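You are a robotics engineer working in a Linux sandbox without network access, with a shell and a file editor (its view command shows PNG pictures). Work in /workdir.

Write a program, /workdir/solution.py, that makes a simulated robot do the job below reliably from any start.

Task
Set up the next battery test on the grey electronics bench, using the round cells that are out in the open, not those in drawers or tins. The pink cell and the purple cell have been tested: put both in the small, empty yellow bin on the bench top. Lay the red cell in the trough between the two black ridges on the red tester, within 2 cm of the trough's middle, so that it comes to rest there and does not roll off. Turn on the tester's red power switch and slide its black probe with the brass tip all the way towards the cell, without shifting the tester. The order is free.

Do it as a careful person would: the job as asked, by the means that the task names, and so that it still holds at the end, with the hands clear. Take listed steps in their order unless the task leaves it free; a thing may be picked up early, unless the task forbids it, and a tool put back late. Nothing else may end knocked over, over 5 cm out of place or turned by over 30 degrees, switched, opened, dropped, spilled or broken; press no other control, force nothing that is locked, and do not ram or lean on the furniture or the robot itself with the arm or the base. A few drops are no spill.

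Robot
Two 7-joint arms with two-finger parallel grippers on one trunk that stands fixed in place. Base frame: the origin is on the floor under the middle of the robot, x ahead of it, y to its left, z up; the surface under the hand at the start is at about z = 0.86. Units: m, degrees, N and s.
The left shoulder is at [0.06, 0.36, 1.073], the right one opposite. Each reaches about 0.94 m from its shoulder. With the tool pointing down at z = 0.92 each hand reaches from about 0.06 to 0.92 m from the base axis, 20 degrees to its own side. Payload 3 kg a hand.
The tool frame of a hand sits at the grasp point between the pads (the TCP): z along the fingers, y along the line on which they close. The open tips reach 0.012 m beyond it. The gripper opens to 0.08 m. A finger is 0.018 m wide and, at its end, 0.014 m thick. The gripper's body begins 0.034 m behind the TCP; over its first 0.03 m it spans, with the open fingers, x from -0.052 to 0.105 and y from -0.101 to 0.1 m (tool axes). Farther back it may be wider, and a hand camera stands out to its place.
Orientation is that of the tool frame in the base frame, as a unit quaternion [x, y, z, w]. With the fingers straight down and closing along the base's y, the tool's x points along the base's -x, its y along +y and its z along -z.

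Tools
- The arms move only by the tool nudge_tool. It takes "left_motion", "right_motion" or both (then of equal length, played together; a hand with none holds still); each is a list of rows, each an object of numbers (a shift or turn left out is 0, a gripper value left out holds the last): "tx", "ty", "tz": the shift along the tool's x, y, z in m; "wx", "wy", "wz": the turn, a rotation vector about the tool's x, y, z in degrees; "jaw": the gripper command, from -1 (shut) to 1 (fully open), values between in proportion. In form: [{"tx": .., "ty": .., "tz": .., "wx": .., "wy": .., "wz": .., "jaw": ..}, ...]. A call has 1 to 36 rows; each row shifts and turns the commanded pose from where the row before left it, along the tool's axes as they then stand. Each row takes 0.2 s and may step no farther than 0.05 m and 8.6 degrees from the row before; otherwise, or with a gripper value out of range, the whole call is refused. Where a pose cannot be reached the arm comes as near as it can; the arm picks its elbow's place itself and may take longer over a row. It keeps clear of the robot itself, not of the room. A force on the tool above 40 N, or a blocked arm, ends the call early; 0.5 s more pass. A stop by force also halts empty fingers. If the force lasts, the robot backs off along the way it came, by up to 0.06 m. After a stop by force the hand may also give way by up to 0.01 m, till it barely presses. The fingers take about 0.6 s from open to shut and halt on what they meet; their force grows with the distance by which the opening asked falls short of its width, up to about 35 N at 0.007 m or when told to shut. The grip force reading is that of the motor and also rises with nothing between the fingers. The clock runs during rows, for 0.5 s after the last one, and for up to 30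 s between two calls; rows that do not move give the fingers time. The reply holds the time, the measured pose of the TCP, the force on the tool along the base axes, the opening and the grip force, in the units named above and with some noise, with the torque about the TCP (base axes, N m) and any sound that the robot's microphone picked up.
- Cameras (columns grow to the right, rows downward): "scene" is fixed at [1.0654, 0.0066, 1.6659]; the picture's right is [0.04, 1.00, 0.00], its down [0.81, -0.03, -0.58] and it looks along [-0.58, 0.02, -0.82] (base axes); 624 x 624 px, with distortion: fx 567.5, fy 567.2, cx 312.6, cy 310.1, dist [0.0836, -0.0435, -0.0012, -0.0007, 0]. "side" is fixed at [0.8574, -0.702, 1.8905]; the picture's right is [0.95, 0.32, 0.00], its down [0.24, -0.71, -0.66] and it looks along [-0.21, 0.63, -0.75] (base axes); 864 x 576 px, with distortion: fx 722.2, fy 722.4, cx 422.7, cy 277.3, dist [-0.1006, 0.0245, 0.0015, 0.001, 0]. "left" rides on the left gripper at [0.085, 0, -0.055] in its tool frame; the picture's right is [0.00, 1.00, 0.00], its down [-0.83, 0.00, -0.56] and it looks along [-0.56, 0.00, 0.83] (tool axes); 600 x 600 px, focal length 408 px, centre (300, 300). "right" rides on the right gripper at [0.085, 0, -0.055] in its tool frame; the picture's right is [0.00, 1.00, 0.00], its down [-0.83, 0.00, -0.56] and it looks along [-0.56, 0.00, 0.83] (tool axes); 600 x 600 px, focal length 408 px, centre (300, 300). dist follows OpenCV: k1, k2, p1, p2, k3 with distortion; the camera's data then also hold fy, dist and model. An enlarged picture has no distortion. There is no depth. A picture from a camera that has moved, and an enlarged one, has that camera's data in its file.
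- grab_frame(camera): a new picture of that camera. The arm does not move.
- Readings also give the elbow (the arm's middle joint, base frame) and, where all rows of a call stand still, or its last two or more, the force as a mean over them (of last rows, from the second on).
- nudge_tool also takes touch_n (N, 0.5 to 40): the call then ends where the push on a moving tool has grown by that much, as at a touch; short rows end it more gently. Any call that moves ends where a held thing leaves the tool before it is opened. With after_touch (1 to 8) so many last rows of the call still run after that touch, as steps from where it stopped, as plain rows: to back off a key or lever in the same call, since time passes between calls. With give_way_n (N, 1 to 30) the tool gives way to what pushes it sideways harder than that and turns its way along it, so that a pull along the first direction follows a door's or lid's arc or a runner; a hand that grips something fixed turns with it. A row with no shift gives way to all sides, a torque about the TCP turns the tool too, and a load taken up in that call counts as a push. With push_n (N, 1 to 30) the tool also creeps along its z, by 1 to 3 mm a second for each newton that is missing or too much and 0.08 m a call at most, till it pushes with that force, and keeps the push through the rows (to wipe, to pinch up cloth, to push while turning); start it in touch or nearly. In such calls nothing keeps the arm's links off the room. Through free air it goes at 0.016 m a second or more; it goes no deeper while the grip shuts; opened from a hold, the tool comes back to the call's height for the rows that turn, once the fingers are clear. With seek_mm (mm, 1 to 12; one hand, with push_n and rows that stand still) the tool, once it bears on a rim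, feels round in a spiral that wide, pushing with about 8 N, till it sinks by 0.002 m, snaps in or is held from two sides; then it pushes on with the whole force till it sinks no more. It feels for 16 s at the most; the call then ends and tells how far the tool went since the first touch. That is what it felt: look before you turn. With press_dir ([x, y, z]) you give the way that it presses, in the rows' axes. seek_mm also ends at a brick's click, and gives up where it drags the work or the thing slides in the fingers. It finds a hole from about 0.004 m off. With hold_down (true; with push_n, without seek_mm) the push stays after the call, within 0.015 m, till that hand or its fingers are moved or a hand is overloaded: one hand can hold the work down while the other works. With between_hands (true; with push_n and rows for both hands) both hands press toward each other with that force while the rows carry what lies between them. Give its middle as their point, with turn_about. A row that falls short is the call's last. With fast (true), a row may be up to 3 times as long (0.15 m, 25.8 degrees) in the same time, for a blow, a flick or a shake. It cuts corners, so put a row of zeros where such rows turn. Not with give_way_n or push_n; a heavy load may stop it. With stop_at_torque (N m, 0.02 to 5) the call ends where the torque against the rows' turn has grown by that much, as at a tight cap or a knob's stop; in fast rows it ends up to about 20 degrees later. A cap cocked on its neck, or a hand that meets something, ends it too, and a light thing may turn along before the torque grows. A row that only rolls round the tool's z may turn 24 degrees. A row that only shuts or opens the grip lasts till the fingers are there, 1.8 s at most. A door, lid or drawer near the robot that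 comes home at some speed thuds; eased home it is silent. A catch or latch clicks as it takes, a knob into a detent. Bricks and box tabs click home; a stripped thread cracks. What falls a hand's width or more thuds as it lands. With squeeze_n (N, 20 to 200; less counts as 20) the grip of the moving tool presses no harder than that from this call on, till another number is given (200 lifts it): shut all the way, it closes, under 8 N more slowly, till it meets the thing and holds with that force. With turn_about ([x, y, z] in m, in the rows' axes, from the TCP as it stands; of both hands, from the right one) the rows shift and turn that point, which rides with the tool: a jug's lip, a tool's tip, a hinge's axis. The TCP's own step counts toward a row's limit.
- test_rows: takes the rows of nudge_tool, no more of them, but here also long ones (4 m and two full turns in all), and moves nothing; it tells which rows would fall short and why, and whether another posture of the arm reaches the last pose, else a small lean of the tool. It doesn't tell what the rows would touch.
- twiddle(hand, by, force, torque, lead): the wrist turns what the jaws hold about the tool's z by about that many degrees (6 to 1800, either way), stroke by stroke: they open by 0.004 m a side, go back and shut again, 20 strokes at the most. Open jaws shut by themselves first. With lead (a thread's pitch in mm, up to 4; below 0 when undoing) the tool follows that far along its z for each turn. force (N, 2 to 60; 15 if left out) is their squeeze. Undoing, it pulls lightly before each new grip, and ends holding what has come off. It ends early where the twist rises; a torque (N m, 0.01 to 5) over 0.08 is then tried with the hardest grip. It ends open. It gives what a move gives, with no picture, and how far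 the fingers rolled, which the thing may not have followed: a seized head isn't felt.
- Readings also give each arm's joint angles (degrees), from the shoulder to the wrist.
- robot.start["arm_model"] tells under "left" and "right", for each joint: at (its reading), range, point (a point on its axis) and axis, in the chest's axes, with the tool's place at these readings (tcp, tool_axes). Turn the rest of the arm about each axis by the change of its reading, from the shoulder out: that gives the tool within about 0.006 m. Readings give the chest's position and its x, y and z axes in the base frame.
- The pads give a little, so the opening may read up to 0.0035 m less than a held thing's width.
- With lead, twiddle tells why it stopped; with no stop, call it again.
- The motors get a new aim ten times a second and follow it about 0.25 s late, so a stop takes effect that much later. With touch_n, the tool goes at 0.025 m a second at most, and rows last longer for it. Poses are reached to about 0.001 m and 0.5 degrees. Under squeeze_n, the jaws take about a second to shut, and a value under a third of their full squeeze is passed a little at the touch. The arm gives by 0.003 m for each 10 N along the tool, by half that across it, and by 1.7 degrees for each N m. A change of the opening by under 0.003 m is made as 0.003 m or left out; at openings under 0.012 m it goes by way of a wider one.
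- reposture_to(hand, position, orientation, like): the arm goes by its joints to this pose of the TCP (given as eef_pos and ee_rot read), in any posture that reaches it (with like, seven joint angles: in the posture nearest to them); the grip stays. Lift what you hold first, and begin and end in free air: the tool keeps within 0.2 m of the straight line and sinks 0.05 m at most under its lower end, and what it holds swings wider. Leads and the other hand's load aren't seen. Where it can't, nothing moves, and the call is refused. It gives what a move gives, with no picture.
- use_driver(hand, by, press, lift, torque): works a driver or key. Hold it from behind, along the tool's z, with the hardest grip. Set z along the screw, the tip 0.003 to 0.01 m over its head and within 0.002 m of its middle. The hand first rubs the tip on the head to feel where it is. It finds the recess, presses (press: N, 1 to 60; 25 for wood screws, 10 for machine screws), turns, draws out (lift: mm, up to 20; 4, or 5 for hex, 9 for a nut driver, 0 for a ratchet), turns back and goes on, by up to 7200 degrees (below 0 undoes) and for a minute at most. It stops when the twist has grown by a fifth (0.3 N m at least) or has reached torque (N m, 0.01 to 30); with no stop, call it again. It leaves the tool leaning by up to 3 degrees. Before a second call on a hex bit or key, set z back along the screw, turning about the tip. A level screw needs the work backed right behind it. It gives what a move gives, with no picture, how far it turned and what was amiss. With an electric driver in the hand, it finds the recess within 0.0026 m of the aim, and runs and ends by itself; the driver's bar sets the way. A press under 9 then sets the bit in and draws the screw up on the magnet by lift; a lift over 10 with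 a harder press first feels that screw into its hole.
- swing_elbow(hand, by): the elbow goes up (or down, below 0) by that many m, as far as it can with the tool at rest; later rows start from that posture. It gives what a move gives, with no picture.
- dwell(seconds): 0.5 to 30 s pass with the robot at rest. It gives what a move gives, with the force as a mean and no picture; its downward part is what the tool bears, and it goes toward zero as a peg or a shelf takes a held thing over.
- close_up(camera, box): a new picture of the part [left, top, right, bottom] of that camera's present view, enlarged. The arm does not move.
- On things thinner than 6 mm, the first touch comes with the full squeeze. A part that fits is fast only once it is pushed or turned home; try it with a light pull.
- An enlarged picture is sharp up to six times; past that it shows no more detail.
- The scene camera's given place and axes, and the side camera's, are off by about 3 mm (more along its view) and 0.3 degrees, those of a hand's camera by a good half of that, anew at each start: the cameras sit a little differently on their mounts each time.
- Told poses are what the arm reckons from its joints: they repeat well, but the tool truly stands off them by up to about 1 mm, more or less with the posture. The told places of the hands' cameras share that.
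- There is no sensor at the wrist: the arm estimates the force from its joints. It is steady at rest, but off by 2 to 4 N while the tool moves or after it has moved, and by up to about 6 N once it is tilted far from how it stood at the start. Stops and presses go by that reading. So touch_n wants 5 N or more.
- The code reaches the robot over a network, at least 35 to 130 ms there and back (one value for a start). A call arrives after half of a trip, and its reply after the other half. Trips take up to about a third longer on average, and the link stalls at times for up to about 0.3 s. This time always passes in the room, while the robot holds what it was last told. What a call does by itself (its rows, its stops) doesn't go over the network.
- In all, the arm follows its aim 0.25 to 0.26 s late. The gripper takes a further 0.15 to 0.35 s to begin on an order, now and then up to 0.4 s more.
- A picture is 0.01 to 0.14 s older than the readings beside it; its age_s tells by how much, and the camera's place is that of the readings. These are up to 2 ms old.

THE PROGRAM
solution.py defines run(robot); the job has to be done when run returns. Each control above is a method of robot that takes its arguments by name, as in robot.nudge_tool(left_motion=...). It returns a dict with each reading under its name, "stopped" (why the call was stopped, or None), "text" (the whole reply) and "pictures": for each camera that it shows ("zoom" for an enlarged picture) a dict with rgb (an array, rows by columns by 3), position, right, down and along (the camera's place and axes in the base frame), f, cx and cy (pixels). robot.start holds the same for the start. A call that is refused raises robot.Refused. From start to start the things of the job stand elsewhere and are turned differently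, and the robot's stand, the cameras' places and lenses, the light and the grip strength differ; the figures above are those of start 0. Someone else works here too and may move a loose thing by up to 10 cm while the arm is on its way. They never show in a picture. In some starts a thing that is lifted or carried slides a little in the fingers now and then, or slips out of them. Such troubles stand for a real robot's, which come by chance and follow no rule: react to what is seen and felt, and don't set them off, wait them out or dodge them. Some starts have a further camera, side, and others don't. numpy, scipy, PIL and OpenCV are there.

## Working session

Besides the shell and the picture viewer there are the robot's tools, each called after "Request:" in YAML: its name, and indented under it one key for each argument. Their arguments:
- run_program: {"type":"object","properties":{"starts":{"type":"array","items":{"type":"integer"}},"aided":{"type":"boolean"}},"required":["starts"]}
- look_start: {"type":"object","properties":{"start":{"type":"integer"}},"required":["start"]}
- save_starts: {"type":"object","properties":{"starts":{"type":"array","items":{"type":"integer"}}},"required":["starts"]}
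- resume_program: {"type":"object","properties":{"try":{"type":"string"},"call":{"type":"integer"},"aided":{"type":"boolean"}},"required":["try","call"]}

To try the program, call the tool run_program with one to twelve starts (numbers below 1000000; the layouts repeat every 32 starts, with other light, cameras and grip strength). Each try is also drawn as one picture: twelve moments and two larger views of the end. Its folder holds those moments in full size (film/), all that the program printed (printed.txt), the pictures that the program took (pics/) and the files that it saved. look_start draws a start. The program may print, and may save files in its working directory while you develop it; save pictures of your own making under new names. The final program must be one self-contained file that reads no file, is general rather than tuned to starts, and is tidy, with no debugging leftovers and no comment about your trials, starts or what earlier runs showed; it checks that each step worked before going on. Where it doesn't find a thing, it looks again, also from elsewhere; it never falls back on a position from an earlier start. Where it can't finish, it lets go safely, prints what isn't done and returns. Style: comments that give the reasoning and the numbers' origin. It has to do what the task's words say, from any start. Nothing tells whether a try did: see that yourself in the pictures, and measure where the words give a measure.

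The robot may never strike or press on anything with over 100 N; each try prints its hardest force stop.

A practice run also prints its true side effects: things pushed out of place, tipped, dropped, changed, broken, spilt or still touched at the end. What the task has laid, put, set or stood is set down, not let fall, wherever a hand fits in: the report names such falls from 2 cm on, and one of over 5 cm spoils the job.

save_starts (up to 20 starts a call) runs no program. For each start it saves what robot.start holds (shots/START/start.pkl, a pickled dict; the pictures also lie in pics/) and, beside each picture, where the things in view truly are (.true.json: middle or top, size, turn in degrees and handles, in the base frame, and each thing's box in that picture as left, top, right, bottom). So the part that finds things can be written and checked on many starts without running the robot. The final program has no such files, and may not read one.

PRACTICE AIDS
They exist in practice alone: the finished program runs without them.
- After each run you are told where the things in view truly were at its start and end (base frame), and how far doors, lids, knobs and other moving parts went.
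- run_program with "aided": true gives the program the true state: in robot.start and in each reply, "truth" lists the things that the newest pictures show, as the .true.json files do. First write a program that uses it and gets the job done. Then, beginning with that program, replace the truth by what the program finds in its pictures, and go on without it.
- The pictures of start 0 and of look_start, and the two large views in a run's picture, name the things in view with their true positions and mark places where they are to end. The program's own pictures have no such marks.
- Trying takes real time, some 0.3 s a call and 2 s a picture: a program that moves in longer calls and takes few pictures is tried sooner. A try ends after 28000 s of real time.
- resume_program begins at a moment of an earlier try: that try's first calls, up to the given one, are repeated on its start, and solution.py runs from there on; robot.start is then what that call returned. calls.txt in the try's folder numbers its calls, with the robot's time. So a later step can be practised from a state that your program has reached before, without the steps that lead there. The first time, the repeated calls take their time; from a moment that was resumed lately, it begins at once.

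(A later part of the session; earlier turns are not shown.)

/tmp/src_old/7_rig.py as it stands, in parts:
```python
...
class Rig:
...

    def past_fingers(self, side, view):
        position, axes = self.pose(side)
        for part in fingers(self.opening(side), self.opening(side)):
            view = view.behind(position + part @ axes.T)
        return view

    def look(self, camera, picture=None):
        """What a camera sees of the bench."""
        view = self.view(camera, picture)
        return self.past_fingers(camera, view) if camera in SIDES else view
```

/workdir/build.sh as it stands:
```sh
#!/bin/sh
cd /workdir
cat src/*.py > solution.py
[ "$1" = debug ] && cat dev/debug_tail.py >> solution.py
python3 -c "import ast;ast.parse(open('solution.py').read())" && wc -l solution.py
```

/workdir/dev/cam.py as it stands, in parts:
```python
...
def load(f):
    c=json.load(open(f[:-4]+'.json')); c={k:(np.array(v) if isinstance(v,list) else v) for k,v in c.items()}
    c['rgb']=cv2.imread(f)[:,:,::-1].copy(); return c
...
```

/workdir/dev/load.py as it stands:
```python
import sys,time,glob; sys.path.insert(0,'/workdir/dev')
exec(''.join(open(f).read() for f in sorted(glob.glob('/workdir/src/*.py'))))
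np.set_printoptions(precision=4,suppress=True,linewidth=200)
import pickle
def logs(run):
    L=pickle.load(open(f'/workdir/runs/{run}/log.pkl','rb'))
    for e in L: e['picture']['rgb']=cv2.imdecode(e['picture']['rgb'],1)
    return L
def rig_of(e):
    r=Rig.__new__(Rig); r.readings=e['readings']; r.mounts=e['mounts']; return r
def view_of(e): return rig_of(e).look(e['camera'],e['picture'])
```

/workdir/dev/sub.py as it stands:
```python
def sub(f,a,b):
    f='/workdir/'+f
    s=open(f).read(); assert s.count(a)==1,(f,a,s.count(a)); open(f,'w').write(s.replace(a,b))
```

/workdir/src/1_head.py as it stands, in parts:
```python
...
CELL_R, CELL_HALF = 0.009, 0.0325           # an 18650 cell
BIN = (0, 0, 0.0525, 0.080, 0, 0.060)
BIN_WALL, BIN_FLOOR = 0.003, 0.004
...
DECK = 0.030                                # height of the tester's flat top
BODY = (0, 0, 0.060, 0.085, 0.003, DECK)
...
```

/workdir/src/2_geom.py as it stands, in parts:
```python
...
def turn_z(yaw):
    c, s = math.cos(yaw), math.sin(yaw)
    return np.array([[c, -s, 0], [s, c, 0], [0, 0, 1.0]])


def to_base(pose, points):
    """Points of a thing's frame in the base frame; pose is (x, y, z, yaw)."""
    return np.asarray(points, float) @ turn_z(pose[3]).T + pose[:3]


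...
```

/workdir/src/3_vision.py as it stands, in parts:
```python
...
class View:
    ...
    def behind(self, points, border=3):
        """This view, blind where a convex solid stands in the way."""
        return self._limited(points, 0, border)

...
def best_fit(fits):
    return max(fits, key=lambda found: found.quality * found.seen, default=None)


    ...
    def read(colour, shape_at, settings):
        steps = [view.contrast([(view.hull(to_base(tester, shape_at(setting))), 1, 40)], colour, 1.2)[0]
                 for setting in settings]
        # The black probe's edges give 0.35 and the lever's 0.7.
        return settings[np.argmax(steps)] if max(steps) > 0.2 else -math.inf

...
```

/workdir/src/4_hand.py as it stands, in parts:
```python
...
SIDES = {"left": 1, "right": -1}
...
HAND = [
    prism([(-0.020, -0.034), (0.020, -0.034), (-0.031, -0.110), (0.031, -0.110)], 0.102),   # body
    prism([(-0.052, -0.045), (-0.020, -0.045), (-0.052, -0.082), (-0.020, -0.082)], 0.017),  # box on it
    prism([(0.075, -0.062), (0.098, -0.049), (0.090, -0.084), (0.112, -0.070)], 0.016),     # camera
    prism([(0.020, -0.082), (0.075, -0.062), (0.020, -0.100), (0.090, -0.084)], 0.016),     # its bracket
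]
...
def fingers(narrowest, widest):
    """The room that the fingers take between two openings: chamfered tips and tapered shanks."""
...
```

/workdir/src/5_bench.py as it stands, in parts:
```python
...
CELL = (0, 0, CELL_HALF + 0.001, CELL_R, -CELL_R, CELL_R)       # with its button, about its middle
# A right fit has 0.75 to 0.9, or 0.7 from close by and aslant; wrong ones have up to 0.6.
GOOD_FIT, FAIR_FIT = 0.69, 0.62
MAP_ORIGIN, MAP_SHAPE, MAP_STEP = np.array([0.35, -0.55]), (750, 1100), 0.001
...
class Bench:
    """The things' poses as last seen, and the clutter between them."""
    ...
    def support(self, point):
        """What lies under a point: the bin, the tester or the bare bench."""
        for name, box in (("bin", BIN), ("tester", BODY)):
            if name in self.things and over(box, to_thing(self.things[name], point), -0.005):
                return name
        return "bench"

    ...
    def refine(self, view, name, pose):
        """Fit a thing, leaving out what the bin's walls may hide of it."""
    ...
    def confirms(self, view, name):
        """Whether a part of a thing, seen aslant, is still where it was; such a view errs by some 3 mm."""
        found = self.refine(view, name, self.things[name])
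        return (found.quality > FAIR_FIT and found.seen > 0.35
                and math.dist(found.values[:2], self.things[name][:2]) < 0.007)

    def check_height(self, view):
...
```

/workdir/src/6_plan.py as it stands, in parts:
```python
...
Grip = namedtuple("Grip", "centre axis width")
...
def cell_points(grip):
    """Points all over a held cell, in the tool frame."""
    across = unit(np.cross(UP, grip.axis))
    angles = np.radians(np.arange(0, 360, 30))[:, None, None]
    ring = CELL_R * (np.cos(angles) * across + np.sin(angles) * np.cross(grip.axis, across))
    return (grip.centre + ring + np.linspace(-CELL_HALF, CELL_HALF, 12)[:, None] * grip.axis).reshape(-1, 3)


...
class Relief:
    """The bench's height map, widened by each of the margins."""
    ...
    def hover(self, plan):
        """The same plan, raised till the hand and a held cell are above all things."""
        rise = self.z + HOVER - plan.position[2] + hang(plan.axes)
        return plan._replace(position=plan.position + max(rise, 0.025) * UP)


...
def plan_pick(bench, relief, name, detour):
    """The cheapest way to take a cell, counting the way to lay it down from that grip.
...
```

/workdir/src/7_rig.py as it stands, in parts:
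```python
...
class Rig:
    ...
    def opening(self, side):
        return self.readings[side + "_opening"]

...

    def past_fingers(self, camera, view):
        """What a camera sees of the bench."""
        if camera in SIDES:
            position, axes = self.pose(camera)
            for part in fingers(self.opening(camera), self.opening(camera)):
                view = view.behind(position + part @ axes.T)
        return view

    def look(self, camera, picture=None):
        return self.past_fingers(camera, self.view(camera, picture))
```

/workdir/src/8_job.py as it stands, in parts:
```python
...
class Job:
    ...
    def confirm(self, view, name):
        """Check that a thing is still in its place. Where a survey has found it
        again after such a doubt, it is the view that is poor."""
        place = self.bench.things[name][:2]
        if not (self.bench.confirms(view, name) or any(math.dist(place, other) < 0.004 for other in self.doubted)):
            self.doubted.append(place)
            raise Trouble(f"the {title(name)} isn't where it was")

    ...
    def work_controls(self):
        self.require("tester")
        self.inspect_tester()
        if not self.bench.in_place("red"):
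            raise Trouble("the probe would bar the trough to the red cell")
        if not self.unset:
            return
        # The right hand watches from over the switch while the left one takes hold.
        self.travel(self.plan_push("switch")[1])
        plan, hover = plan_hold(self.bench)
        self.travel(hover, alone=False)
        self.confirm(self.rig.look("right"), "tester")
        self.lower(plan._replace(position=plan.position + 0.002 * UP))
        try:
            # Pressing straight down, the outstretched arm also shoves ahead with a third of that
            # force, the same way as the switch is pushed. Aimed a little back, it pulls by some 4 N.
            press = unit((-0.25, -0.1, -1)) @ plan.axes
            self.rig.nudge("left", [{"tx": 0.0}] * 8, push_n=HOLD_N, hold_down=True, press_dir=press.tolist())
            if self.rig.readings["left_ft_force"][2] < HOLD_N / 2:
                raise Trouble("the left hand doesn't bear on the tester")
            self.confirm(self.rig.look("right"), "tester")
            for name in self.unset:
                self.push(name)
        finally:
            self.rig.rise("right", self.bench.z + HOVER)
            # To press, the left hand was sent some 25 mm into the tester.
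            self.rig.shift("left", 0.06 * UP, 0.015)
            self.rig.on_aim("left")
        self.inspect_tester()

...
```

```bash
cd /workdir && grep -n -E "^\s+red |picture" runs/011_start1/printed.txt | head -30; grep -n -E "^\s+purple |picture" runs/010_start16/printed.txt | head -14;  grep -n -E "^\s+purple |picture" runs/009_start10/printed.txt | head -14
```

```text
5:     red [ 0.6201 -0.0014  0.869 ] 88 q0.87 s0.71 err [ 0.1 16.6  0. ] -2.0d
8:  #3 picture right look/look_down/get_bearings/attempt real 14s
10:  #5 picture right look/look_down/survey/attempt real 17s
14:     red [ 0.6188 -0.0172  0.869 ] 90 q0.91 s1.00 err [-1.2  0.8  0. ] -0.0d
16:  #7 picture right look/look_down/survey/attempt real 24s
20:  #10 picture left look/approach/pick/move_cell real 36s
23:     red [ 0.6189 -0.0152  0.869 ] 89 q0.85 s0.90 err [-1.1  2.8  0. ] -1.4d
30:  #16 picture left look/approach/place/move_cell real 54s
40:  #23 picture left look/look_down/survey/attempt real 74s
44:     red [ 0.6201 -0.0155  0.869 ] 90 q0.88 s1.00 err [0.1 2.5 0. ] 0.1d
46:  #25 picture left look/look_down/survey/attempt real 80s
49:  #27 picture left look/approach/pick/move_cell real 85s
57:  #33 picture left look/approach/place/move_cell real 102s
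68:  #40 picture left look/look_down/survey/attempt real 120s
72:     red [ 0.6204 -0.015   0.869 ] 91 q0.88 s1.00 err [0.4 3.  0. ] 0.7d
74:  #42 picture left look/look_down/survey/attempt real 126s
78:  #45 picture right look/approach/pick/move_cell real 138s
79:     red [ 0.6198 -0.0173  0.869 ] 90 q0.78 s1.00 err [-0.2  0.7  0. ] -0.2d
87:  #52 picture right look/approach/place/move_cell real 158s
97:  #59 picture right look/look_down/survey/attempt real 176s
102:     red [ 0.8856 -0.0767  0.899 ] 90 q0.86 s1.00 err [-1.4  1.3  0. ] 0.3d
104:  #61 picture right look/look_down/inspect_tester/work_controls real 182s
106:     red [ 0.8867 -0.0772  0.899 ] 90 q0.85 s1.00 err [-0.3  0.8  0. ] 0.0d
110:  #64 picture right look/work_controls/attempt/work real 196s
115:  #67 picture right look/work_controls/attempt/work real 204s
157:  #102 picture right look/look_down/inspect_tester/work_controls real 300s
159:     red [ 0.8867 -0.0692  0.899 ] 90 q0.85 s1.00 err [-0.3  0.8  0. ] 0.2d
162:  #104 picture right look/look_down/survey/attempt real 306s
166:     red [ 0.8853 -0.0695  0.899 ] 90 q0.87 s1.00 err [-1.7  0.5  0. ] -0.2d
168:  #106 picture right look/look_down/survey/attempt real 313s
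4:     purple [0.5494 0.1515 0.869 ] -1 q0.87 s1.00 err [-10.6   1.5   0. ] -1.3d
8:  #3 picture left look/look_down/get_bearings/attempt real 14s
10:  #5 picture left look/look_down/survey/attempt real 18s
13:     purple [0.5621 0.1501 0.869 ] 0 q0.89 s1.00 err [2.1 0.1 0. ] 0.2d
16:  #7 picture left look/look_down/survey/attempt real 25s
19:  #9 picture left look/approach/pick/move_cell real 32s
27:  #15 picture left look/approach/place/move_cell real 53s
37:  #22 picture left look/look_down/survey/attempt real 74s
41:     purple [0.5625 0.1501 0.869 ] 1 q0.88 s1.00 err [2.5 0.1 0. ] 0.7d
44:  #24 picture left look/approach/pick/move_cell real 83s
45:     purple [0.562  0.1496 0.869 ] 0 q0.87 s1.00 err [ 2.  -0.4  0. ] 0.2d
52:  #30 picture left look/approach/place/move_cell real 104s
63:  #37 picture left look/look_down/survey/attempt real 127s
67:     purple [ 0.5516 -0.1086  0.873 ] 106 q0.73 s1.00 err [ 0.6 -1.6  0. ] -0.1d
4:     purple [0.5624 0.1419 0.869 ] 80 q0.85 s1.00 err [ 2.4 10.9  0. ] 1.5d
8:  #3 picture left look/look_down/get_bearings/attempt real 17s
10:  #5 picture left look/look_down/survey/attempt real 20s
13:     purple [0.5585 0.1304 0.869 ] 79 q0.88 s1.00 err [-1.5 -0.6  0. ] 0.4d
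16:  #7 picture left look/look_down/survey/attempt real 28s
19:  #9 picture left look/approach/pick/move_cell real 35s
28:  #15 picture left look/approach/place/move_cell real 54s
38:  #22 picture left look/look_down/survey/attempt real 76s
42:     purple [0.5586 0.129  0.869 ] 79 q0.89 s1.00 err [-1.4 -2.   0. ] -0.2d
45:  #24 picture left look/approach/pick/move_cell real 84s
46:     purple [0.5591 0.1298 0.869 ] 79 q0.81 s1.00 err [-0.9 -1.2  0. ] 0.2d
53:  #30 picture left look/approach/place/move_cell real 104s
64:  #37 picture left look/look_down/survey/attempt real 125s
68:     purple [ 0.5217 -0.0919  0.873 ] 92 q0.73 s1.00 err [-0.3 -1.9  0. ] 0.4d
```

```bash
cd /workdir && ls -la /tmp/hover.pkl && cat > dev/t_conf.py <<'EOF'
exec(open('/workdir/dev/load.py').read())
cases=pickle.load(open('/tmp/hover.pkl','rb'))
part=int(sys.argv[1])
out=[]
for e in cases[part::2]:
    name=e['goal']
    h=e['camera']; r=rig_of(e); p,R=r.pose(h); v=view_of(e).behind(p+cell_points(Grip(*e['grip']))@R.T)
    pose=e['things'][name]
    row=[]
    for d in [(0,0)]+[(a*s,b*s) for a,b in ((1,0),(-1,0),(0,1),(0,-1)) for s in (0.012,0.03,0.07)]:
        q=np.append(to_base(pose,(d[0],d[1],0)),pose[3])
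        b=Bench(0.86,{**e['things'],name:q})
        fits=[b.refine(v,name,np.append(to_base(q,(x,y,0)),q[3])) for x,y in ((0,0),(0,0.02),(0,-0.02),(0.02,0),(-0.02,0),(0,0.05),(0,-0.05))]
        row.append((d,[(f.quality,f.seen,math.dist(f.values[:2],q[:2]),math.dist(f.values[:2],pose[:2])) for f in fits]))
    out.append((e['run'],e['n'],name,row))
pickle.dump(out,open(f'/tmp/conf{part}.pkl','wb'))
EOF
(time python3 dev/t_conf.py 0 & python3 dev/t_conf.py 1; wait) 2>&1 | tail -5
```

```text
-rw-r--r-- 1 agent agent 80248028 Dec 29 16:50 /tmp/hover.pkl

real	1m32.298s
user	1m31.635s
sys	0m0.142s
```

```bash
cd /workdir && cat > dev/t_conf2.py <<'EOF'
import pickle,numpy as np
out=sum((pickle.load(open(f'/tmp/conf{i}.pkl','rb')) for i in (0,1)),[])
def old(fits,t): q,s,d,e=fits[0]; return q>t and s>0.35 and d<0.007
def new(idx,key):
    def f(fits,t):
        c=[fits[i] for i in idx if fits[i][1]>0.35]
        if not c: return False
        q,s,d,e=max(c,key=key); return q>t and d<0.007
    return f
for name in ('bin','tester'):
  for lab,fn in (('old',old),('y20 q',new((0,1,2),lambda f:f[0])),('y20 qs',new((0,1,2),lambda f:f[0]*f[1])),('all q',new(range(7),lambda f:f[0])),('all qs',new(range(7),lambda f:f[0]*f[1])),('y qs',new((0,1,2,5,6),lambda f:f[0]*f[1]))):
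    for t in (0.5,0.55,0.62):
        fa=[(r,n) for r,n,nm,row in out if nm==name and not fn(row[0][1],t)]
        miss=[(d) for r,n,nm,row in out if nm==name for d,f in row[1:] if fn(f,t)]
        from collections import Counter
        print(name,lab,t,'false alarms',len(fa),'of',sum(nm==name for _,_,nm,_ in out),'missed',dict(Counter(miss)))
EOF
python3 dev/t_conf2.py
```

```text
bin old 0.5 false alarms 0 of 50 missed {(0.0, -0.03): 8, (0.0, 0.012): 5, (0.0, 0.03): 10, (0.0, -0.012): 4}
bin old 0.55 false alarms 0 of 50 missed {(0.0, -0.03): 3, (0.0, 0.012): 4, (0.0, 0.03): 6, (0.0, -0.012): 1}
bin old 0.62 false alarms 1 of 50 missed {(0.0, -0.012): 1, (0.0, 0.03): 1}
bin y20 q 0.5 false alarms 0 of 50 missed {(0.0, 0.03): 2}
bin y20 q 0.55 false alarms 0 of 50 missed {(0.0, 0.03): 1}
bin y20 q 0.62 false alarms 1 of 50 missed {}
bin y20 qs 0.5 false alarms 0 of 50 missed {(0.0, 0.03): 1}
bin y20 qs 0.55 false alarms 0 of 50 missed {}
bin y20 qs 0.62 false alarms 1 of 50 missed {}
bin all q 0.5 false alarms 0 of 50 missed {}
bin all q 0.55 false alarms 0 of 50 missed {}
bin all q 0.62 false alarms 1 of 50 missed {}
bin all qs 0.5 false alarms 0 of 50 missed {}
bin all qs 0.55 false alarms 0 of 50 missed {}
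bin all qs 0.62 false alarms 1 of 50 missed {}
bin y qs 0.5 false alarms 0 of 50 missed {(0.0, 0.03): 1}
bin y qs 0.55 false alarms 0 of 50 missed {}
bin y qs 0.62 false alarms 1 of 50 missed {}
tester old 0.5 false alarms 0 of 24 missed {}
tester old 0.55 false alarms 0 of 24 missed {}
tester old 0.62 false alarms 0 of 24 missed {}
tester y20 q 0.5 false alarms 0 of 24 missed {}
tester y20 q 0.55 false alarms 0 of 24 missed {}
tester y20 q 0.62 false alarms 0 of 24 missed {}
tester y20 qs 0.5 false alarms 0 of 24 missed {}
tester y20 qs 0.55 false alarms 0 of 24 missed {}
tester y20 qs 0.62 false alarms 0 of 24 missed {}
tester all q 0.5 false alarms 0 of 24 missed {}
tester all q 0.55 false alarms 0 of 24 missed {}
tester all q 0.62 false alarms 0 of 24 missed {}
tester all qs 0.5 false alarms 0 of 24 missed {}
tester all qs 0.55 false alarms 0 of 24 missed {}
tester all qs 0.62 false alarms 0 of 24 missed {}
tester y qs 0.5 false alarms 0 of 24 missed {}
tester y qs 0.55 false alarms 0 of 24 missed {}
tester y qs 0.62 false alarms 0 of 24 missed {}
```

```bash
cd /workdir && python3 - <<'EOF'
exec(open('dev/sub.py').read())
sub('src/5_bench.py','''        """Whether a part of a thing, seen aslant, is still where it was; such a view errs by some 3 mm."""
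        found = self.refine(view, name, self.things[name])
        return (found.quality > FAIR_FIT and found.seen > 0.35
                and math.dist(found.values[:2], self.things[name][:2]) < 0.007)
''','''        """Whether a thing, seen in part and aslant, is still where it was; such a view errs by some 3 mm.

        Long edges also fit a thing that has slid along them, so places nearby compete."""
        pose = self.things[name]
        shifts = [(x, 0, 0) for x in (0, -0.02, 0.02)] + [(0, y, 0) for y in (-0.02, 0.02, -0.05, 0.05)]
        fits = (self.refine(view, name, np.append(to_base(pose, shift), pose[3])) for shift in shifts)
        found = best_fit(found for found in fits if found.seen > 0.35)
        return found is not None and found.quality > FAIR_FIT and math.dist(found.values[:2], pose[:2]) < 0.007
''')
sub('src/5_bench.py','''# A right fit has 0.75 to 0.9, or 0.7 from close by and aslant; wrong ones have up to 0.6.
GOOD_FIT, FAIR_FIT = 0.69, 0.62''','''# A right fit has 0.7 to 0.9, and one on another thing up to 0.6. Of a part that
# is seen from close by and aslant, a right fit has 0.6 or more.
GOOD_FIT, FAIR_FIT = 0.69, 0.55''')
EOF
cat > dev/t_conf3.py <<'EOF'
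exec(open('/workdir/dev/load.py').read())
tiles=[]
for run in sorted(sum((glob.glob(f'/workdir/runs/{a}*') for a in sys.argv[1:]),[])):
    run=run.split('/')[-1]
    for e in logs(run):
        if e['why'].startswith('look/work_controls'):
            r=rig_of(e); v=view_of(e); b=Bench(0.86,e['things'])
            v2=r.past_fingers('left',v)
            p,R=r.pose('left'); v3=v2
            for part in HAND: v3=v3.behind(p+part@R.T)
            fs=[b.refine(w,'tester',e['things']['tester']) for w in (v,v2,v3)]
            print(run,e['n'],[f"q{f.quality:.2f} s{f.seen:.2f} d{math.dist(f.values[:2],e['things']['tester'][:2])*1000:.1f}" for f in fs],[b.confirms(w,'tester') for w in (v,v2,v3)])
            im=e['picture']['rgb'].copy(); im[v3.clear==0]//=2; im[v2.clear==0]//=2
            tiles.append(cv2.resize(im,(400,400)))
tiles=tiles[:8]
cv2.imwrite('/tmp/a.png',np.vstack([np.hstack(tiles[i:i+4]) for i in range(0,len(tiles),4)])[:,:,::-1])
EOF
python3 dev/t_conf3.py 011
```

```text
011_start1 64 ['q0.77 s0.87 d2.4', 'q0.77 s0.87 d2.4', 'q0.77 s0.87 d2.4'] [True, True, True]
011_start1 67 ['q0.76 s0.86 d2.3', 'q0.77 s0.78 d2.3', 'q0.77 s0.78 d2.3'] [True, True, True]
011_start13 59 ['q0.72 s0.87 d1.5', 'q0.72 s0.87 d1.5', 'q0.72 s0.87 d1.5'] [True, True, True]
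011_start13 62 ['q0.64 s0.86 d1.4', 'q0.67 s0.76 d1.4', 'q0.67 s0.76 d1.4'] [True, True, True]
011_start18 58 ['q0.79 s0.87 d2.1', 'q0.79 s0.87 d2.1', 'q0.79 s0.87 d2.1'] [True, True, True]
011_start18 61 ['q0.70 s0.87 d1.7', 'q0.74 s0.75 d1.7', 'q0.75 s0.73 d1.7'] [True, True, True]
011_start9 58 ['q0.79 s0.85 d0.6', 'q0.79 s0.85 d0.6', 'q0.79 s0.85 d0.6'] [True, True, True]
011_start9 61 ['q0.77 s0.85 d0.8', 'q0.79 s0.75 d0.8', 'q0.79 s0.75 d0.8'] [True, True, True]
```

View /tmp/a.png

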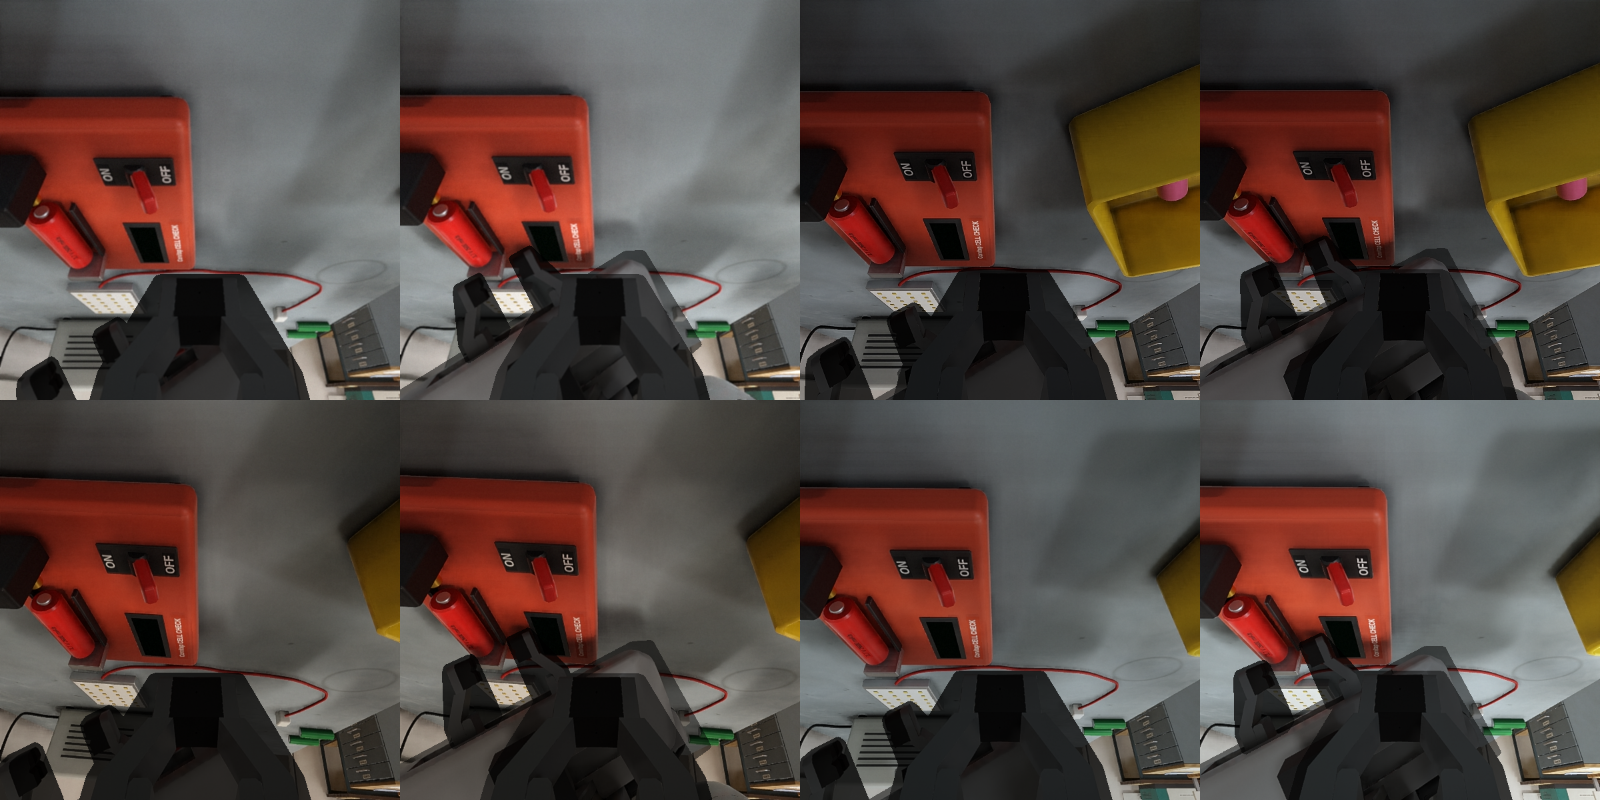

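```bash
cd /workdir && python3 - <<'EOF'
exec(open('dev/sub.py').read())
sub('src/8_job.py','''            self.confirm(self.rig.look("right"), "tester")
            for name''','''            self.confirm(self.rig.past_fingers("left", self.rig.look("right")), "tester")
            for name''')
sub('src/7_rig.py','''    def past_fingers(self, camera, view):
        """What a camera sees of the bench."""
        if camera in SIDES:
            position, axes = self.pose(camera)
            for part in fingers(self.opening(camera), self.opening(camera)):
                view = view.behind(position + part @ axes.T)
        return view

    def look(self, camera, picture=None):
        return self.past_fingers(camera, self.view(camera, picture))
''','''    def past_fingers(self, side, view):
        """A view, blind where a hand's fingers are."""
        position, axes = self.pose(side)
        for part in fingers(self.opening(side), self.opening(side)):
            view = view.behind(position + part @ axes.T)
        return view

    def look(self, camera, picture=None):
        """What a camera sees of the bench."""
        view = self.view(camera, picture)
        return self.past_fingers(camera, view) if camera in SIDES else view
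''')
EOF
cat > dev/t_awk.py <<'EOF'
exec(open('/workdir/dev/load.py').read())
rng=np.random.default_rng(int(sys.argv[1]))
runs=[r.split('/')[-1] for r in sorted(glob.glob('/workdir/runs/009*')+glob.glob('/workdir/runs/010*'))]
res=Counter(); tot=Counter()
T=[]
for run in runs[int(sys.argv[1])::2]:
    L=pickle.load(open(f'/workdir/runs/{run}/log.pkl','rb'))
    e=[e for e in L if 'pick' in e['why']][0]
    things={k:e['things'][k] for k in ('bin','tester')}
    for kind in ('bin wall','bin wall gap5','bin skew','tester wall','tester skew','on deck','in bin','near tester'):
      for rep in range(2):
        host='bin' if 'bin' in kind else 'tester'; box=BIN if host=='bin' else BODY; P=things[host]
        z=CELL_R
        if 'wall' in kind or 'skew' in kind:
            a=rng.integers(4); n=turn_z(a*math.pi/2)[:,0]; t=turn_z(a*math.pi/2)[:,1]
            half=box[2] if a%2==0 else box[3]; run_=box[3] if a%2==0 else box[2]
            sk=rng.uniform(0.1,0.7)*rng.choice((-1,1)) if 'skew' in kind else 0
            d=half+CELL_R*math.cos(sk)+CELL_HALF*abs(math.sin(sk))+(0.005 if 'gap' in kind else 0.0005)
            c=n*d+t*rng.uniform(-1,1)*run_*0.6; yaw=a*math.pi/2+math.pi/2+sk
        elif kind=='on deck':
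            c=np.array([rng.choice((0.0,0.049)),rng.uniform(-0.02,0.02),0]); yaw=math.pi/2; z+=DECK
        elif kind=='in bin':
            yaw=rng.uniform(0,math.pi); z+=BIN_FLOOR
            ex=CELL_HALF*abs(math.cos(yaw))+CELL_R*abs(math.sin(yaw)); ey=CELL_HALF*abs(math.sin(yaw))+CELL_R*abs(math.cos(yaw))
            c=np.array([rng.uniform(-1,1)*(0.049-ex),rng.uniform(-1,1)*(0.077-ey),0])
        else:
            a=rng.uniform(math.pi/2,3*math.pi/2); c=0.145*np.array([math.cos(a),math.sin(a),0]); yaw=rng.uniform(0,math.pi)
        c[2]=z
        cell=np.append(to_base(P,c),P[3]+yaw)
        b=Bench(0.86,{**things,'red':cell})
        if b.support(cell[:3])!={'on deck':'tester','in bin':'bin'}.get(kind,'bench'): continue
        t0=time.time(); plan=plan_pick(b,Relief(b,['red']),'red',lambda p:0); T.append(time.time()-t0)
        tot[kind]+=1; res[kind]+=plan is not None
        if plan is None and len(sys.argv)>2: print(run,kind,c.round(3),round(math.degrees(yaw)),cell.round(2))
print({k:f"{res[k]}/{tot[k]}" for k in tot},'time',np.mean(T),np.max(T))
EOF
(python3 dev/t_awk.py 0 & python3 dev/t_awk.py 1; wait)
```

```text
{'bin wall': '0/16', 'bin wall gap5': '9/16', 'bin skew': '0/16', 'tester wall': '0/16', 'tester skew': '0/16', 'on deck': '9/16', 'in bin': '0/16', 'near tester': '12/14'} time 0.26640430329337955 0.6237645149230957
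{'bin wall': '0/16', 'bin wall gap5': '12/16', 'bin skew': '1/16', 'tester wall': '0/16', 'tester skew': '1/16', 'on deck': '7/16', 'in bin': '0/16', 'near tester': '16/16'} time 0.2770575489848852 0.6206459999084473
```

```bash
cd /workdir && ./build.sh debug
```

```text
1376 solution.py
```

Request:
run_program:
  starts: [35,38,70,106,139,270,5007,77777]

```text
start 35: the program ran to its end; ended at 185 s after 85 calls; force stops 0; side effects: none; picture: runs/012_start35/film.png
truly, at the start (base frame, m): lithium cell middle [0.697, 0.101, 0.869], turned 152.0 degrees; bin top [0.54, -0.1, 0.864], turned 180.0 degrees; lithium cell middle [0.557, 0.123, 0.869], turned -13.0 degrees; lithium cell middle [0.556, 0.039, 0.869], turned -90.0 degrees; tester trough top [0.835, -0.027, 0.89], turned -90.0 degrees; cell tester power switch middle [0.773, -0.085, 0.903], turned to -0.0 degrees (shut 0.0, open 50.0); cell tester probe middle [0.835, -0.092, 0.908], slid to 0.0 (shut 0.0, open 0.02); parts bin middle [0.54, -0.1, 0.89], turned 180.0 degrees; breadboard middle [0.532, -0.235, 0.864], turned -83.0 degrees; memory chip middle [0.514, -0.334, 0.864], turned -102.0 degrees; screwdriver middle [0.632, -0.289, 0.871], turned -103.0 degrees; panel lead middle [0.693, 0.166, 0.863]; panel jack middle [0.61, 0.3, 0.87], turned -90.0 degrees; memory chip middle [0.513, -0.417, 0.864], turned -80.0 degrees; servo middle [0.602, -0.424, 0.874], turned -86.0 degrees; bench power supply power switch middle [0.787, 0.395, 0.917], turned to -0.0 degrees (shut 0.0, open 50.0)
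truly, at the end (base frame, m): lithium cell middle [0.539, -0.072, 0.873], turned -179.0 degrees; bin top [0.54, -0.1, 0.864], turned -180.0 degrees; lithium cell middle [0.541, -0.128, 0.873], turned 0.0 degrees; lithium cell middle [0.837, -0.021, 0.899], turned -90.0 degrees; tester trough top [0.835, -0.027, 0.89], turned -90.0 degrees; cell tester power switch middle [0.783, -0.085, 0.903], turned to 50.0 degrees (shut 0.0, open 50.0); cell tester probe middle [0.835, -0.073, 0.908], slid to 0.019 (shut 0.0, open 0.02); lithium cell middle [0.52, 0.4, 0.869], turned 180.0 degrees; memory chip middle [0.513, -0.417, 0.864], turned -80.0 degrees; lithium cell middle [0.52, 0.48, 0.869], turned 180.0 degrees; potentiometer middle [0.513, -0.479, 0.871], turned -78.0 degrees; memory chip middle [0.514, -0.334, 0.864], turned -102.0 degrees; capacitor middle [0.511, -0.54, 0.875], turned -80.0 degrees; servo middle [0.602, -0.424, 0.874], turned -86.0 degrees; control knob middle [0.611, -0.482, 0.868], turned -77.0 degrees; panel jack middle [0.61, 0.3, 0.87], turned -90.0 degrees
truly, parts that move: cell tester power switch turns from 0 (shut) to 50 (open) degrees: -0 at the start, -0 to 50 on the way, 50 at the end; cell tester probe slides from 0 (shut) to 20 (open) mm: 0 at the start, 0 to 19.1 on the way, 19 at the end; bench power supply power switch turns from 0 (shut) to 50 (open) degrees: -0 at the start, -0 to -0 on the way, -0 at the end; pack charger start button slides from 0 (shut) to 3 (open) mm: -0 at the start, -0 to -0 on the way, -0 at the end; pack charger power switch turns from 0 (shut) to 50 (open) degrees: -0 at the start, -0 to -0 on the way, -0 at the end
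                                                                                                                                                                                                                                                                                                                                                                                                                                                                                                                                                                                                                                                                                                                                                                                                                                                                                                                                                                                                                                                                                                                                                                                                                                                                                                                                                                                                                                                                                                                                                                                                                                                                                                                                                                                                                                                                                                                                                                                                                                                                                                                                                                                                                                                                                                                                                                                                                                                                                                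                                                                                  calls 85 real 283

start 38: the program ran to its end; ended at 168 s after 82 calls; force stops 0; side effects: none; picture: runs/012_start38/film.png
truly, at the start (base frame, m): lithium cell middle [0.719, 0.094, 0.869], turned -21.0 degrees; bin top [0.58, -0.062, 0.864], turned -94.0 degrees; lithium cell middle [0.572, 0.161, 0.869], turned -36.0 degrees; lithium cell middle [0.56, 0.05, 0.869], turned -90.0 degrees; tester trough top [0.835, -0.027, 0.89], turned -90.0 degrees; cell tester power switch middle [0.773, -0.085, 0.903], turned to -0.0 degrees (shut 0.0, open 50.0); cell tester probe middle [0.835, -0.092, 0.908], slid to 0.0 (shut 0.0, open 0.02); breadboard middle [0.532, -0.235, 0.864], turned -83.0 degrees; screwdriver middle [0.632, -0.289, 0.871], turned -103.0 degrees; memory chip middle [0.514, -0.334, 0.864], turned -102.0 degrees; panel jack middle [0.61, 0.3, 0.87], turned -90.0 degrees; servo middle [0.602, -0.424, 0.874], turned -86.0 degrees; parts bin middle [0.58, -0.062, 0.89], turned -94.0 degrees; lithium cell middle [0.52, 0.4, 0.869], turned 180.0 degrees; memory chip middle [0.513, -0.417, 0.864], turned -80.0 degrees; panel lead middle [0.693, 0.166, 0.863]
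truly, at the end (base frame, m): lithium cell middle [0.553, -0.062, 0.873], turned -93.0 degrees; bin top [0.58, -0.062, 0.864], turned -94.0 degrees; lithium cell middle [0.607, -0.066, 0.873], turned -94.0 degrees; lithium cell middle [0.835, -0.021, 0.899], turned -87.0 degrees; tester trough top [0.835, -0.027, 0.89], turned -90.0 degrees; cell tester power switch middle [0.783, -0.085, 0.903], turned to 50.0 degrees (shut 0.0, open 50.0); cell tester probe middle [0.835, -0.073, 0.908], slid to 0.0184 (shut 0.0, open 0.02); lithium cell middle [0.52, 0.4, 0.869], turned 180.0 degrees; memory chip middle [0.513, -0.417, 0.864], turned -80.0 degrees; lithium cell middle [0.52, 0.48, 0.869], turned 180.0 degrees; potentiometer middle [0.513, -0.479, 0.871], turned -78.0 degrees; memory chip middle [0.514, -0.334, 0.864], turned -102.0 degrees; capacitor middle [0.511, -0.54, 0.875], turned -80.0 degrees; servo middle [0.602, -0.424, 0.874], turned -86.0 degrees; control knob middle [0.611, -0.482, 0.868], turned -77.0 degrees; panel jack middle [0.61, 0.3, 0.87], turned -90.0 degrees
truly, parts that move: cell tester power switch turns from 0 (shut) to 50 (open) degrees: -0 at the start, -0 to 50 on the way, 50 at the end; cell tester probe slides from 0 (shut) to 20 (open) mm: 0 at the start, 0 to 18.6 on the way, 18.4 at the end; pack charger start button slides from 0 (shut) to 3 (open) mm: -0 at the start, -0 to -0 on the way, -0 at the end; bench power supply power switch turns from 0 (shut) to 50 (open) degrees: -0 at the start, -0 to -0 on the way, -0 at the end; pack charger power switch turns from 0 (shut) to 50 (open) degrees: -0 at the start, -0 to -0 on the way, -0 at the end; pack charger current dial turns from 0 (shut) to 180 (open) degrees: 0 at the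 start, 0 to 0 on the way, 0 at the end
                                                                                                                                                                                                                                                                                                                                                                                                                                                                                                                                                                                                                                                                                                                                                                                                                                                                                                                                                                                                                                                                                                                                                                                                                                                                                                                                                                                                                                                                                                                                                                                                                                                                                                                                                                                                                                                                                                                                                                                                                                                                                                                                                                                                                                                                                                                                                                                                                                                        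                                                                                                                          calls 82 real 265

start 70: the program ran to its end; ended at 167 s after 81 calls; force stops 0; side effects: none; picture: runs/012_start70/film.png
truly, at the start (base frame, m): lithium cell middle [0.719, 0.094, 0.869], turned -21.0 degrees; bin top [0.58, -0.062, 0.864], turned -94.0 degrees; lithium cell middle [0.572, 0.161, 0.869], turned -36.0 degrees; lithium cell middle [0.56, 0.05, 0.869], turned -90.0 degrees; tester trough top [0.835, -0.027, 0.89], turned -90.0 degrees; cell tester power switch middle [0.773, -0.085, 0.903], turned to -0.0 degrees (shut 0.0, open 50.0); cell tester probe middle [0.835, -0.092, 0.908], slid to 0.0 (shut 0.0, open 0.02); screwdriver middle [0.632, -0.289, 0.871], turned -103.0 degrees; breadboard middle [0.532, -0.235, 0.864], turned -83.0 degrees; pack charger start button middle [0.82, -0.278, 0.904], slid to -0.0 (shut 0.0, open 0.003); pack charger power switch middle [0.815, -0.345, 0.914], turned to -0.0 degrees (shut 0.0, open 50.0); parts bin middle [0.58, -0.062, 0.89], turned -94.0 degrees; memory chip middle [0.514, -0.334, 0.864], turned -102.0 degrees; panel jack middle [0.61, 0.3, 0.87], turned -90.0 degrees; servo middle [0.602, -0.424, 0.874], turned -86.0 degrees; pack charger middle [0.87, -0.27, 0.883], turned -90.0 degrees
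truly, at the end (base frame, m): lithium cell middle [0.552, -0.063, 0.873], turned -93.0 degrees; bin top [0.58, -0.062, 0.864], turned -94.0 degrees; lithium cell middle [0.608, -0.064, 0.873], turned -94.0 degrees; lithium cell middle [0.837, -0.021, 0.899], turned -90.0 degrees; tester trough top [0.835, -0.027, 0.89], turned -90.0 degrees; cell tester power switch middle [0.783, -0.085, 0.903], turned to 50.0 degrees (shut 0.0, open 50.0); cell tester probe middle [0.835, -0.073, 0.908], slid to 0.019 (shut 0.0, open 0.02); lithium cell middle [0.52, 0.4, 0.869], turned 180.0 degrees; memory chip middle [0.513, -0.417, 0.864], turned -80.0 degrees; lithium cell middle [0.52, 0.48, 0.869], turned 180.0 degrees; potentiometer middle [0.513, -0.479, 0.871], turned -78.0 degrees; memory chip middle [0.514, -0.334, 0.864], turned -102.0 degrees; capacitor middle [0.511, -0.54, 0.875], turned -80.0 degrees; servo middle [0.602, -0.424, 0.874], turned -86.0 degrees; control knob middle [0.611, -0.482, 0.868], turned -77.0 degrees; panel jack middle [0.61, 0.3, 0.87], turned -90.0 degrees
truly, parts that move: cell tester power switch turns from 0 (shut) to 50 (open) degrees: -0 at the start, -0 to 50 on the way, 50 at the end; cell tester probe slides from 0 (shut) to 20 (open) mm: 0 at the start, 0 to 19.1 on the way, 19 at the end; pack charger start button slides from 0 (shut) to 3 (open) mm: -0 at the start, -0 to -0 on the way, -0 at the end; pack charger power switch turns from 0 (shut) to 50 (open) degrees: -0 at the start, -0 to -0 on the way, -0 at the end; bench power supply power switch turns from 0 (shut) to 50 (open) degrees: -0 at the start, -0 to -0 on the way, -0 at the end; pack charger current dial turns from 0 (shut) to 180 (open) degrees: 0 at the start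, 0 to 0 on the way, 0 at the end
                                                                                                                                                                                                                                                                                                                                                                                                                                                                                                                                                                                                                                                                                                                                                                                                                                                                                                                                                                                                                                                                                                                                                                                                                                                                                                                                                                                                                                                                                                                                                                                                                                                                                                                                                                                                                                                                                                                                                                                                                                                                                                                                                                                                                                                                                                                                                                                                                                                              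                                                                                                                    calls 81 real 272

start 106: the program ran to its end; ended at 170 s after 86 calls; force stops 0; side effects: none; picture: runs/012_start106/film.png
truly, at the start (base frame, m): lithium cell middle [0.681, 0.086, 0.869], turned 23.0 degrees; bin top [0.551, -0.089, 0.864], turned 92.0 degrees; lithium cell middle [0.56, 0.131, 0.869], turned 79.0 degrees; lithium cell middle [0.571, 0.047, 0.869], turned -90.0 degrees; tester trough top [0.835, -0.027, 0.89], turned -90.0 degrees; cell tester power switch middle [0.773, -0.085, 0.903], turned to -0.0 degrees (shut 0.0, open 50.0); cell tester probe middle [0.835, -0.092, 0.908], slid to 0.0 (shut 0.0, open 0.02); panel jack middle [0.61, 0.3, 0.87], turned -90.0 degrees; panel lead middle [0.693, 0.166, 0.863]; breadboard middle [0.532, -0.235, 0.864], turned -83.0 degrees; memory chip middle [0.514, -0.334, 0.864], turned -102.0 degrees; lithium cell middle [0.52, 0.4, 0.869], turned 180.0 degrees; parts bin middle [0.551, -0.089, 0.89], turned 92.0 degrees; screwdriver middle [0.632, -0.289, 0.871], turned -103.0 degrees; bench power supply power switch middle [0.787, 0.395, 0.917], turned to -0.0 degrees (shut 0.0, open 50.0); memory chip middle [0.513, -0.417, 0.864], turned -80.0 degrees
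truly, at the end (base frame, m): lithium cell middle [0.584, -0.086, 0.873], turned 93.0 degrees; bin top [0.551, -0.089, 0.864], turned 92.0 degrees; lithium cell middle [0.523, -0.09, 0.873], turned 92.0 degrees; lithium cell middle [0.838, -0.021, 0.899], turned -90.0 degrees; tester trough top [0.835, -0.027, 0.89], turned -90.0 degrees; cell tester power switch middle [0.783, -0.085, 0.903], turned to 50.0 degrees (shut 0.0, open 50.0); cell tester probe middle [0.835, -0.073, 0.908], slid to 0.019 (shut 0.0, open 0.02); lithium cell middle [0.52, 0.4, 0.869], turned 180.0 degrees; memory chip middle [0.513, -0.417, 0.864], turned -80.0 degrees; lithium cell middle [0.52, 0.48, 0.869], turned 180.0 degrees; potentiometer middle [0.513, -0.479, 0.871], turned -78.0 degrees; memory chip middle [0.514, -0.334, 0.864], turned -102.0 degrees; capacitor middle [0.511, -0.54, 0.875], turned -80.0 degrees; servo middle [0.602, -0.424, 0.874], turned -86.0 degrees; control knob middle [0.611, -0.482, 0.868], turned -77.0 degrees; panel jack middle [0.61, 0.3, 0.87], turned -90.0 degrees
truly, parts that move: cell tester power switch turns from 0 (shut) to 50 (open) degrees: -0 at the start, -0 to 50 on the way, 50 at the end; cell tester probe slides from 0 (shut) to 20 (open) mm: 0 at the start, 0 to 19.1 on the way, 19 at the end; bench power supply power switch turns from 0 (shut) to 50 (open) degrees: -0 at the start, -0 to -0 on the way, -0 at the end; pack charger start button slides from 0 (shut) to 3 (open) mm: -0 at the start, -0 to -0 on the way, -0 at the end; pack charger power switch turns from 0 (shut) to 50 (open) degrees: -0 at the start, -0 to -0 on the way, -0 at the end; pack charger current dial turns from 0 (shut) to 180 (open) degrees: 0 at the start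, 0 to 0 on the way, 0 at the end; bench power supply voltage dial turns from 0 (shut) to 240 (open) degrees: 0 at the start, 0 to 0 on the way, 0 at the end
                                                                                                                                                                                                                                                                                                                                                                                                                                                                                                                                                                                                                                                                                                                                                                                                                                                                                                                                                                                                                                                                                                                                                                                                                                                                                                                                                                                                                                                                                                                                                                                                                                                                                                                                                                                                                                                                                                                                                                                                                                                                                                                                                                                                                                                                                                                                  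                                                                                                                                                                                                                                                calls 86 real 275

start 139: the program ran to its end; ended at 174 s after 81 calls; force stops 0; side effects: none; picture: runs/012_start139/film.png
truly, at the start (base frame, m): lithium cell middle [0.61, 0.116, 0.869], turned 99.0 degrees; bin top [0.592, -0.074, 0.864], turned -94.0 degrees; lithium cell middle [0.56, 0.15, 0.869], turned 180.0 degrees; lithium cell middle [0.554, 0.038, 0.869], turned -90.0 degrees; tester trough top [0.835, -0.027, 0.89], turned -90.0 degrees; cell tester power switch middle [0.773, -0.085, 0.903], turned to -0.0 degrees (shut 0.0, open 50.0); cell tester probe middle [0.835, -0.091, 0.908], slid to 0.0 (shut 0.0, open 0.02); screwdriver middle [0.632, -0.289, 0.871], turned -103.0 degrees; breadboard middle [0.532, -0.235, 0.864], turned -83.0 degrees; panel jack middle [0.61, 0.3, 0.87], turned -90.0 degrees; memory chip middle [0.514, -0.333, 0.864], turned -102.0 degrees; parts bin middle [0.592, -0.074, 0.89], turned -94.0 degrees; lithium cell middle [0.52, 0.4, 0.869], turned -180.0 degrees; panel lead middle [0.693, 0.166, 0.863]; servo middle [0.603, -0.424, 0.874], turned -86.0 degrees; memory chip middle [0.514, -0.417, 0.864], turned -80.0 degrees
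truly, at the end (base frame, m): lithium cell middle [0.615, -0.072, 0.873], turned 86.0 degrees; bin top [0.592, -0.074, 0.864], turned -94.0 degrees; lithium cell middle [0.563, -0.068, 0.873], turned 86.0 degrees; lithium cell middle [0.833, -0.02, 0.899], turned -90.0 degrees; tester trough top [0.835, -0.027, 0.89], turned -90.0 degrees; cell tester power switch middle [0.783, -0.085, 0.903], turned to 50.0 degrees (shut 0.0, open 50.0); cell tester probe middle [0.835, -0.072, 0.908], slid to 0.019 (shut 0.0, open 0.02); lithium cell middle [0.52, 0.4, 0.869], turned -180.0 degrees; memory chip middle [0.514, -0.417, 0.864], turned -80.0 degrees; potentiometer middle [0.513, -0.479, 0.871], turned -78.0 degrees; lithium cell middle [0.52, 0.48, 0.869], turned -180.0 degrees; memory chip middle [0.514, -0.333, 0.864], turned -102.0 degrees; capacitor middle [0.512, -0.54, 0.875], turned -80.0 degrees; servo middle [0.603, -0.424, 0.874], turned -86.0 degrees; control knob middle [0.611, -0.482, 0.868], turned -77.0 degrees; panel jack middle [0.61, 0.3, 0.87], turned -90.0 degrees
truly, parts that move: cell tester power switch turns from 0 (shut) to 50 (open) degrees: -0 at the start, -0 to 50 on the way, 50 at the end; cell tester probe slides from 0 (shut) to 20 (open) mm: 0 at the start, 0 to 19.1 on the way, 19 at the end; pack charger start button slides from 0 (shut) to 3 (open) mm: -0 at the start, -0 to -0 on the way, -0 at the end; bench power supply power switch turns from 0 (shut) to 50 (open) degrees: -0 at the start, -0 to -0 on the way, -0 at the end; pack charger power switch turns from 0 (shut) to 50 (open) degrees: -0 at the start, -0 to -0 on the way, -0 at the end; pack charger current dial turns from 0 (shut) to 180 (open) degrees: 0 at the start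, 0 to 0 on the way, 0 at the end
                                                                                                                                                                                                                                                                                                                                                                                                                                                                                                                                                                                                                                                                                                                                                                                                                                                                                                                                                                                                                                                                                                                                                                                                                                                                                                                                                                                                                                                                                                                                                                                                                                                                                                                                                                                                                                                                                                                                                                                                                                                                                                                                                                                                                                                                                                                                                                                                                                                              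                                                                                                                    calls 81 real 272

start 270: the program ran to its end; ended at 183 s after 89 calls; force stops 0; side effects: none; picture: runs/012_start270/film.png
truly, at the start (base frame, m): lithium cell middle [0.638, 0.104, 0.869], turned 34.0 degrees; bin top [0.564, -0.096, 0.864], turned 65.0 degrees; lithium cell middle [0.545, 0.143, 0.869], turned -1.0 degrees; lithium cell middle [0.56, 0.05, 0.869], turned -90.0 degrees; tester trough top [0.835, -0.027, 0.89], turned -90.0 degrees; cell tester power switch middle [0.773, -0.085, 0.903], turned to -0.0 degrees (shut 0.0, open 50.0); cell tester probe middle [0.835, -0.092, 0.908], slid to 0.0 (shut 0.0, open 0.02); breadboard middle [0.532, -0.235, 0.864], turned -83.0 degrees; memory chip middle [0.514, -0.334, 0.864], turned -102.0 degrees; parts bin middle [0.564, -0.096, 0.89], turned 65.0 degrees; screwdriver middle [0.632, -0.289, 0.871], turned -103.0 degrees; panel jack middle [0.61, 0.3, 0.87], turned -90.0 degrees; panel lead middle [0.693, 0.166, 0.863]; memory chip middle [0.513, -0.417, 0.864], turned -80.0 degrees; servo middle [0.602, -0.424, 0.874], turned -86.0 degrees; bench power supply power switch middle [0.787, 0.395, 0.917], turned to -0.0 degrees (shut 0.0, open 50.0)
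truly, at the end (base frame, m): lithium cell middle [0.539, -0.086, 0.873], turned 65.0 degrees; bin top [0.564, -0.096, 0.864], turned 65.0 degrees; lithium cell middle [0.588, -0.109, 0.873], turned -115.0 degrees; lithium cell middle [0.835, -0.021, 0.899], turned -90.0 degrees; tester trough top [0.835, -0.027, 0.89], turned -90.0 degrees; cell tester power switch middle [0.783, -0.085, 0.903], turned to 50.0 degrees (shut 0.0, open 50.0); cell tester probe middle [0.835, -0.073, 0.908], slid to 0.019 (shut 0.0, open 0.02); lithium cell middle [0.52, 0.4, 0.869], turned 180.0 degrees; memory chip middle [0.513, -0.417, 0.864], turned -80.0 degrees; lithium cell middle [0.52, 0.48, 0.869], turned 180.0 degrees; potentiometer middle [0.513, -0.479, 0.871], turned -78.0 degrees; memory chip middle [0.514, -0.334, 0.864], turned -102.0 degrees; capacitor middle [0.511, -0.54, 0.875], turned -80.0 degrees; servo middle [0.602, -0.424, 0.874], turned -86.0 degrees; control knob middle [0.611, -0.482, 0.868], turned -77.0 degrees; panel jack middle [0.61, 0.3, 0.87], turned -90.0 degrees
truly, parts that move: cell tester power switch turns from 0 (shut) to 50 (open) degrees: -0 at the start, -0 to 50 on the way, 50 at the end; cell tester probe slides from 0 (shut) to 20 (open) mm: 0 at the start, 0 to 19.1 on the way, 19 at the end; bench power supply power switch turns from 0 (shut) to 50 (open) degrees: -0 at the start, -0 to -0 on the way, -0 at the end; pack charger start button slides from 0 (shut) to 3 (open) mm: -0 at the start, -0 to -0 on the way, -0 at the end; pack charger power switch turns from 0 (shut) to 50 (open) degrees: -0 at the start, -0 to -0 on the way, -0 at the end; pack charger current dial turns from 0 (shut) to 180 (open) degrees: 0 at the start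, 0 to 0 on the way, 0 at the end; bench power supply voltage dial turns from 0 (shut) to 240 (open) degrees: 0 at the start, 0 to 0 on the way, 0 at the end
                                                                                                                                                                                                                                                                                                                                                                                                                                                                                                                                                                                                                                                                                                                                                                                                                                                                                                                                                                                                                                                                                                                                                                                                                                                                                                                                                                                                                                                                                                                                                                                                                                                                                                                                                                                                                                                                                                                                                                                                                                                                                                                                                                                                                                                                                                                                  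                                                                                                                                                                                                                                                calls 89 real 287

start 5007: the program ran to its end; ended at 168 s after 80 calls; force stops 0; side effects: none; picture: runs/012_start5007/film.png
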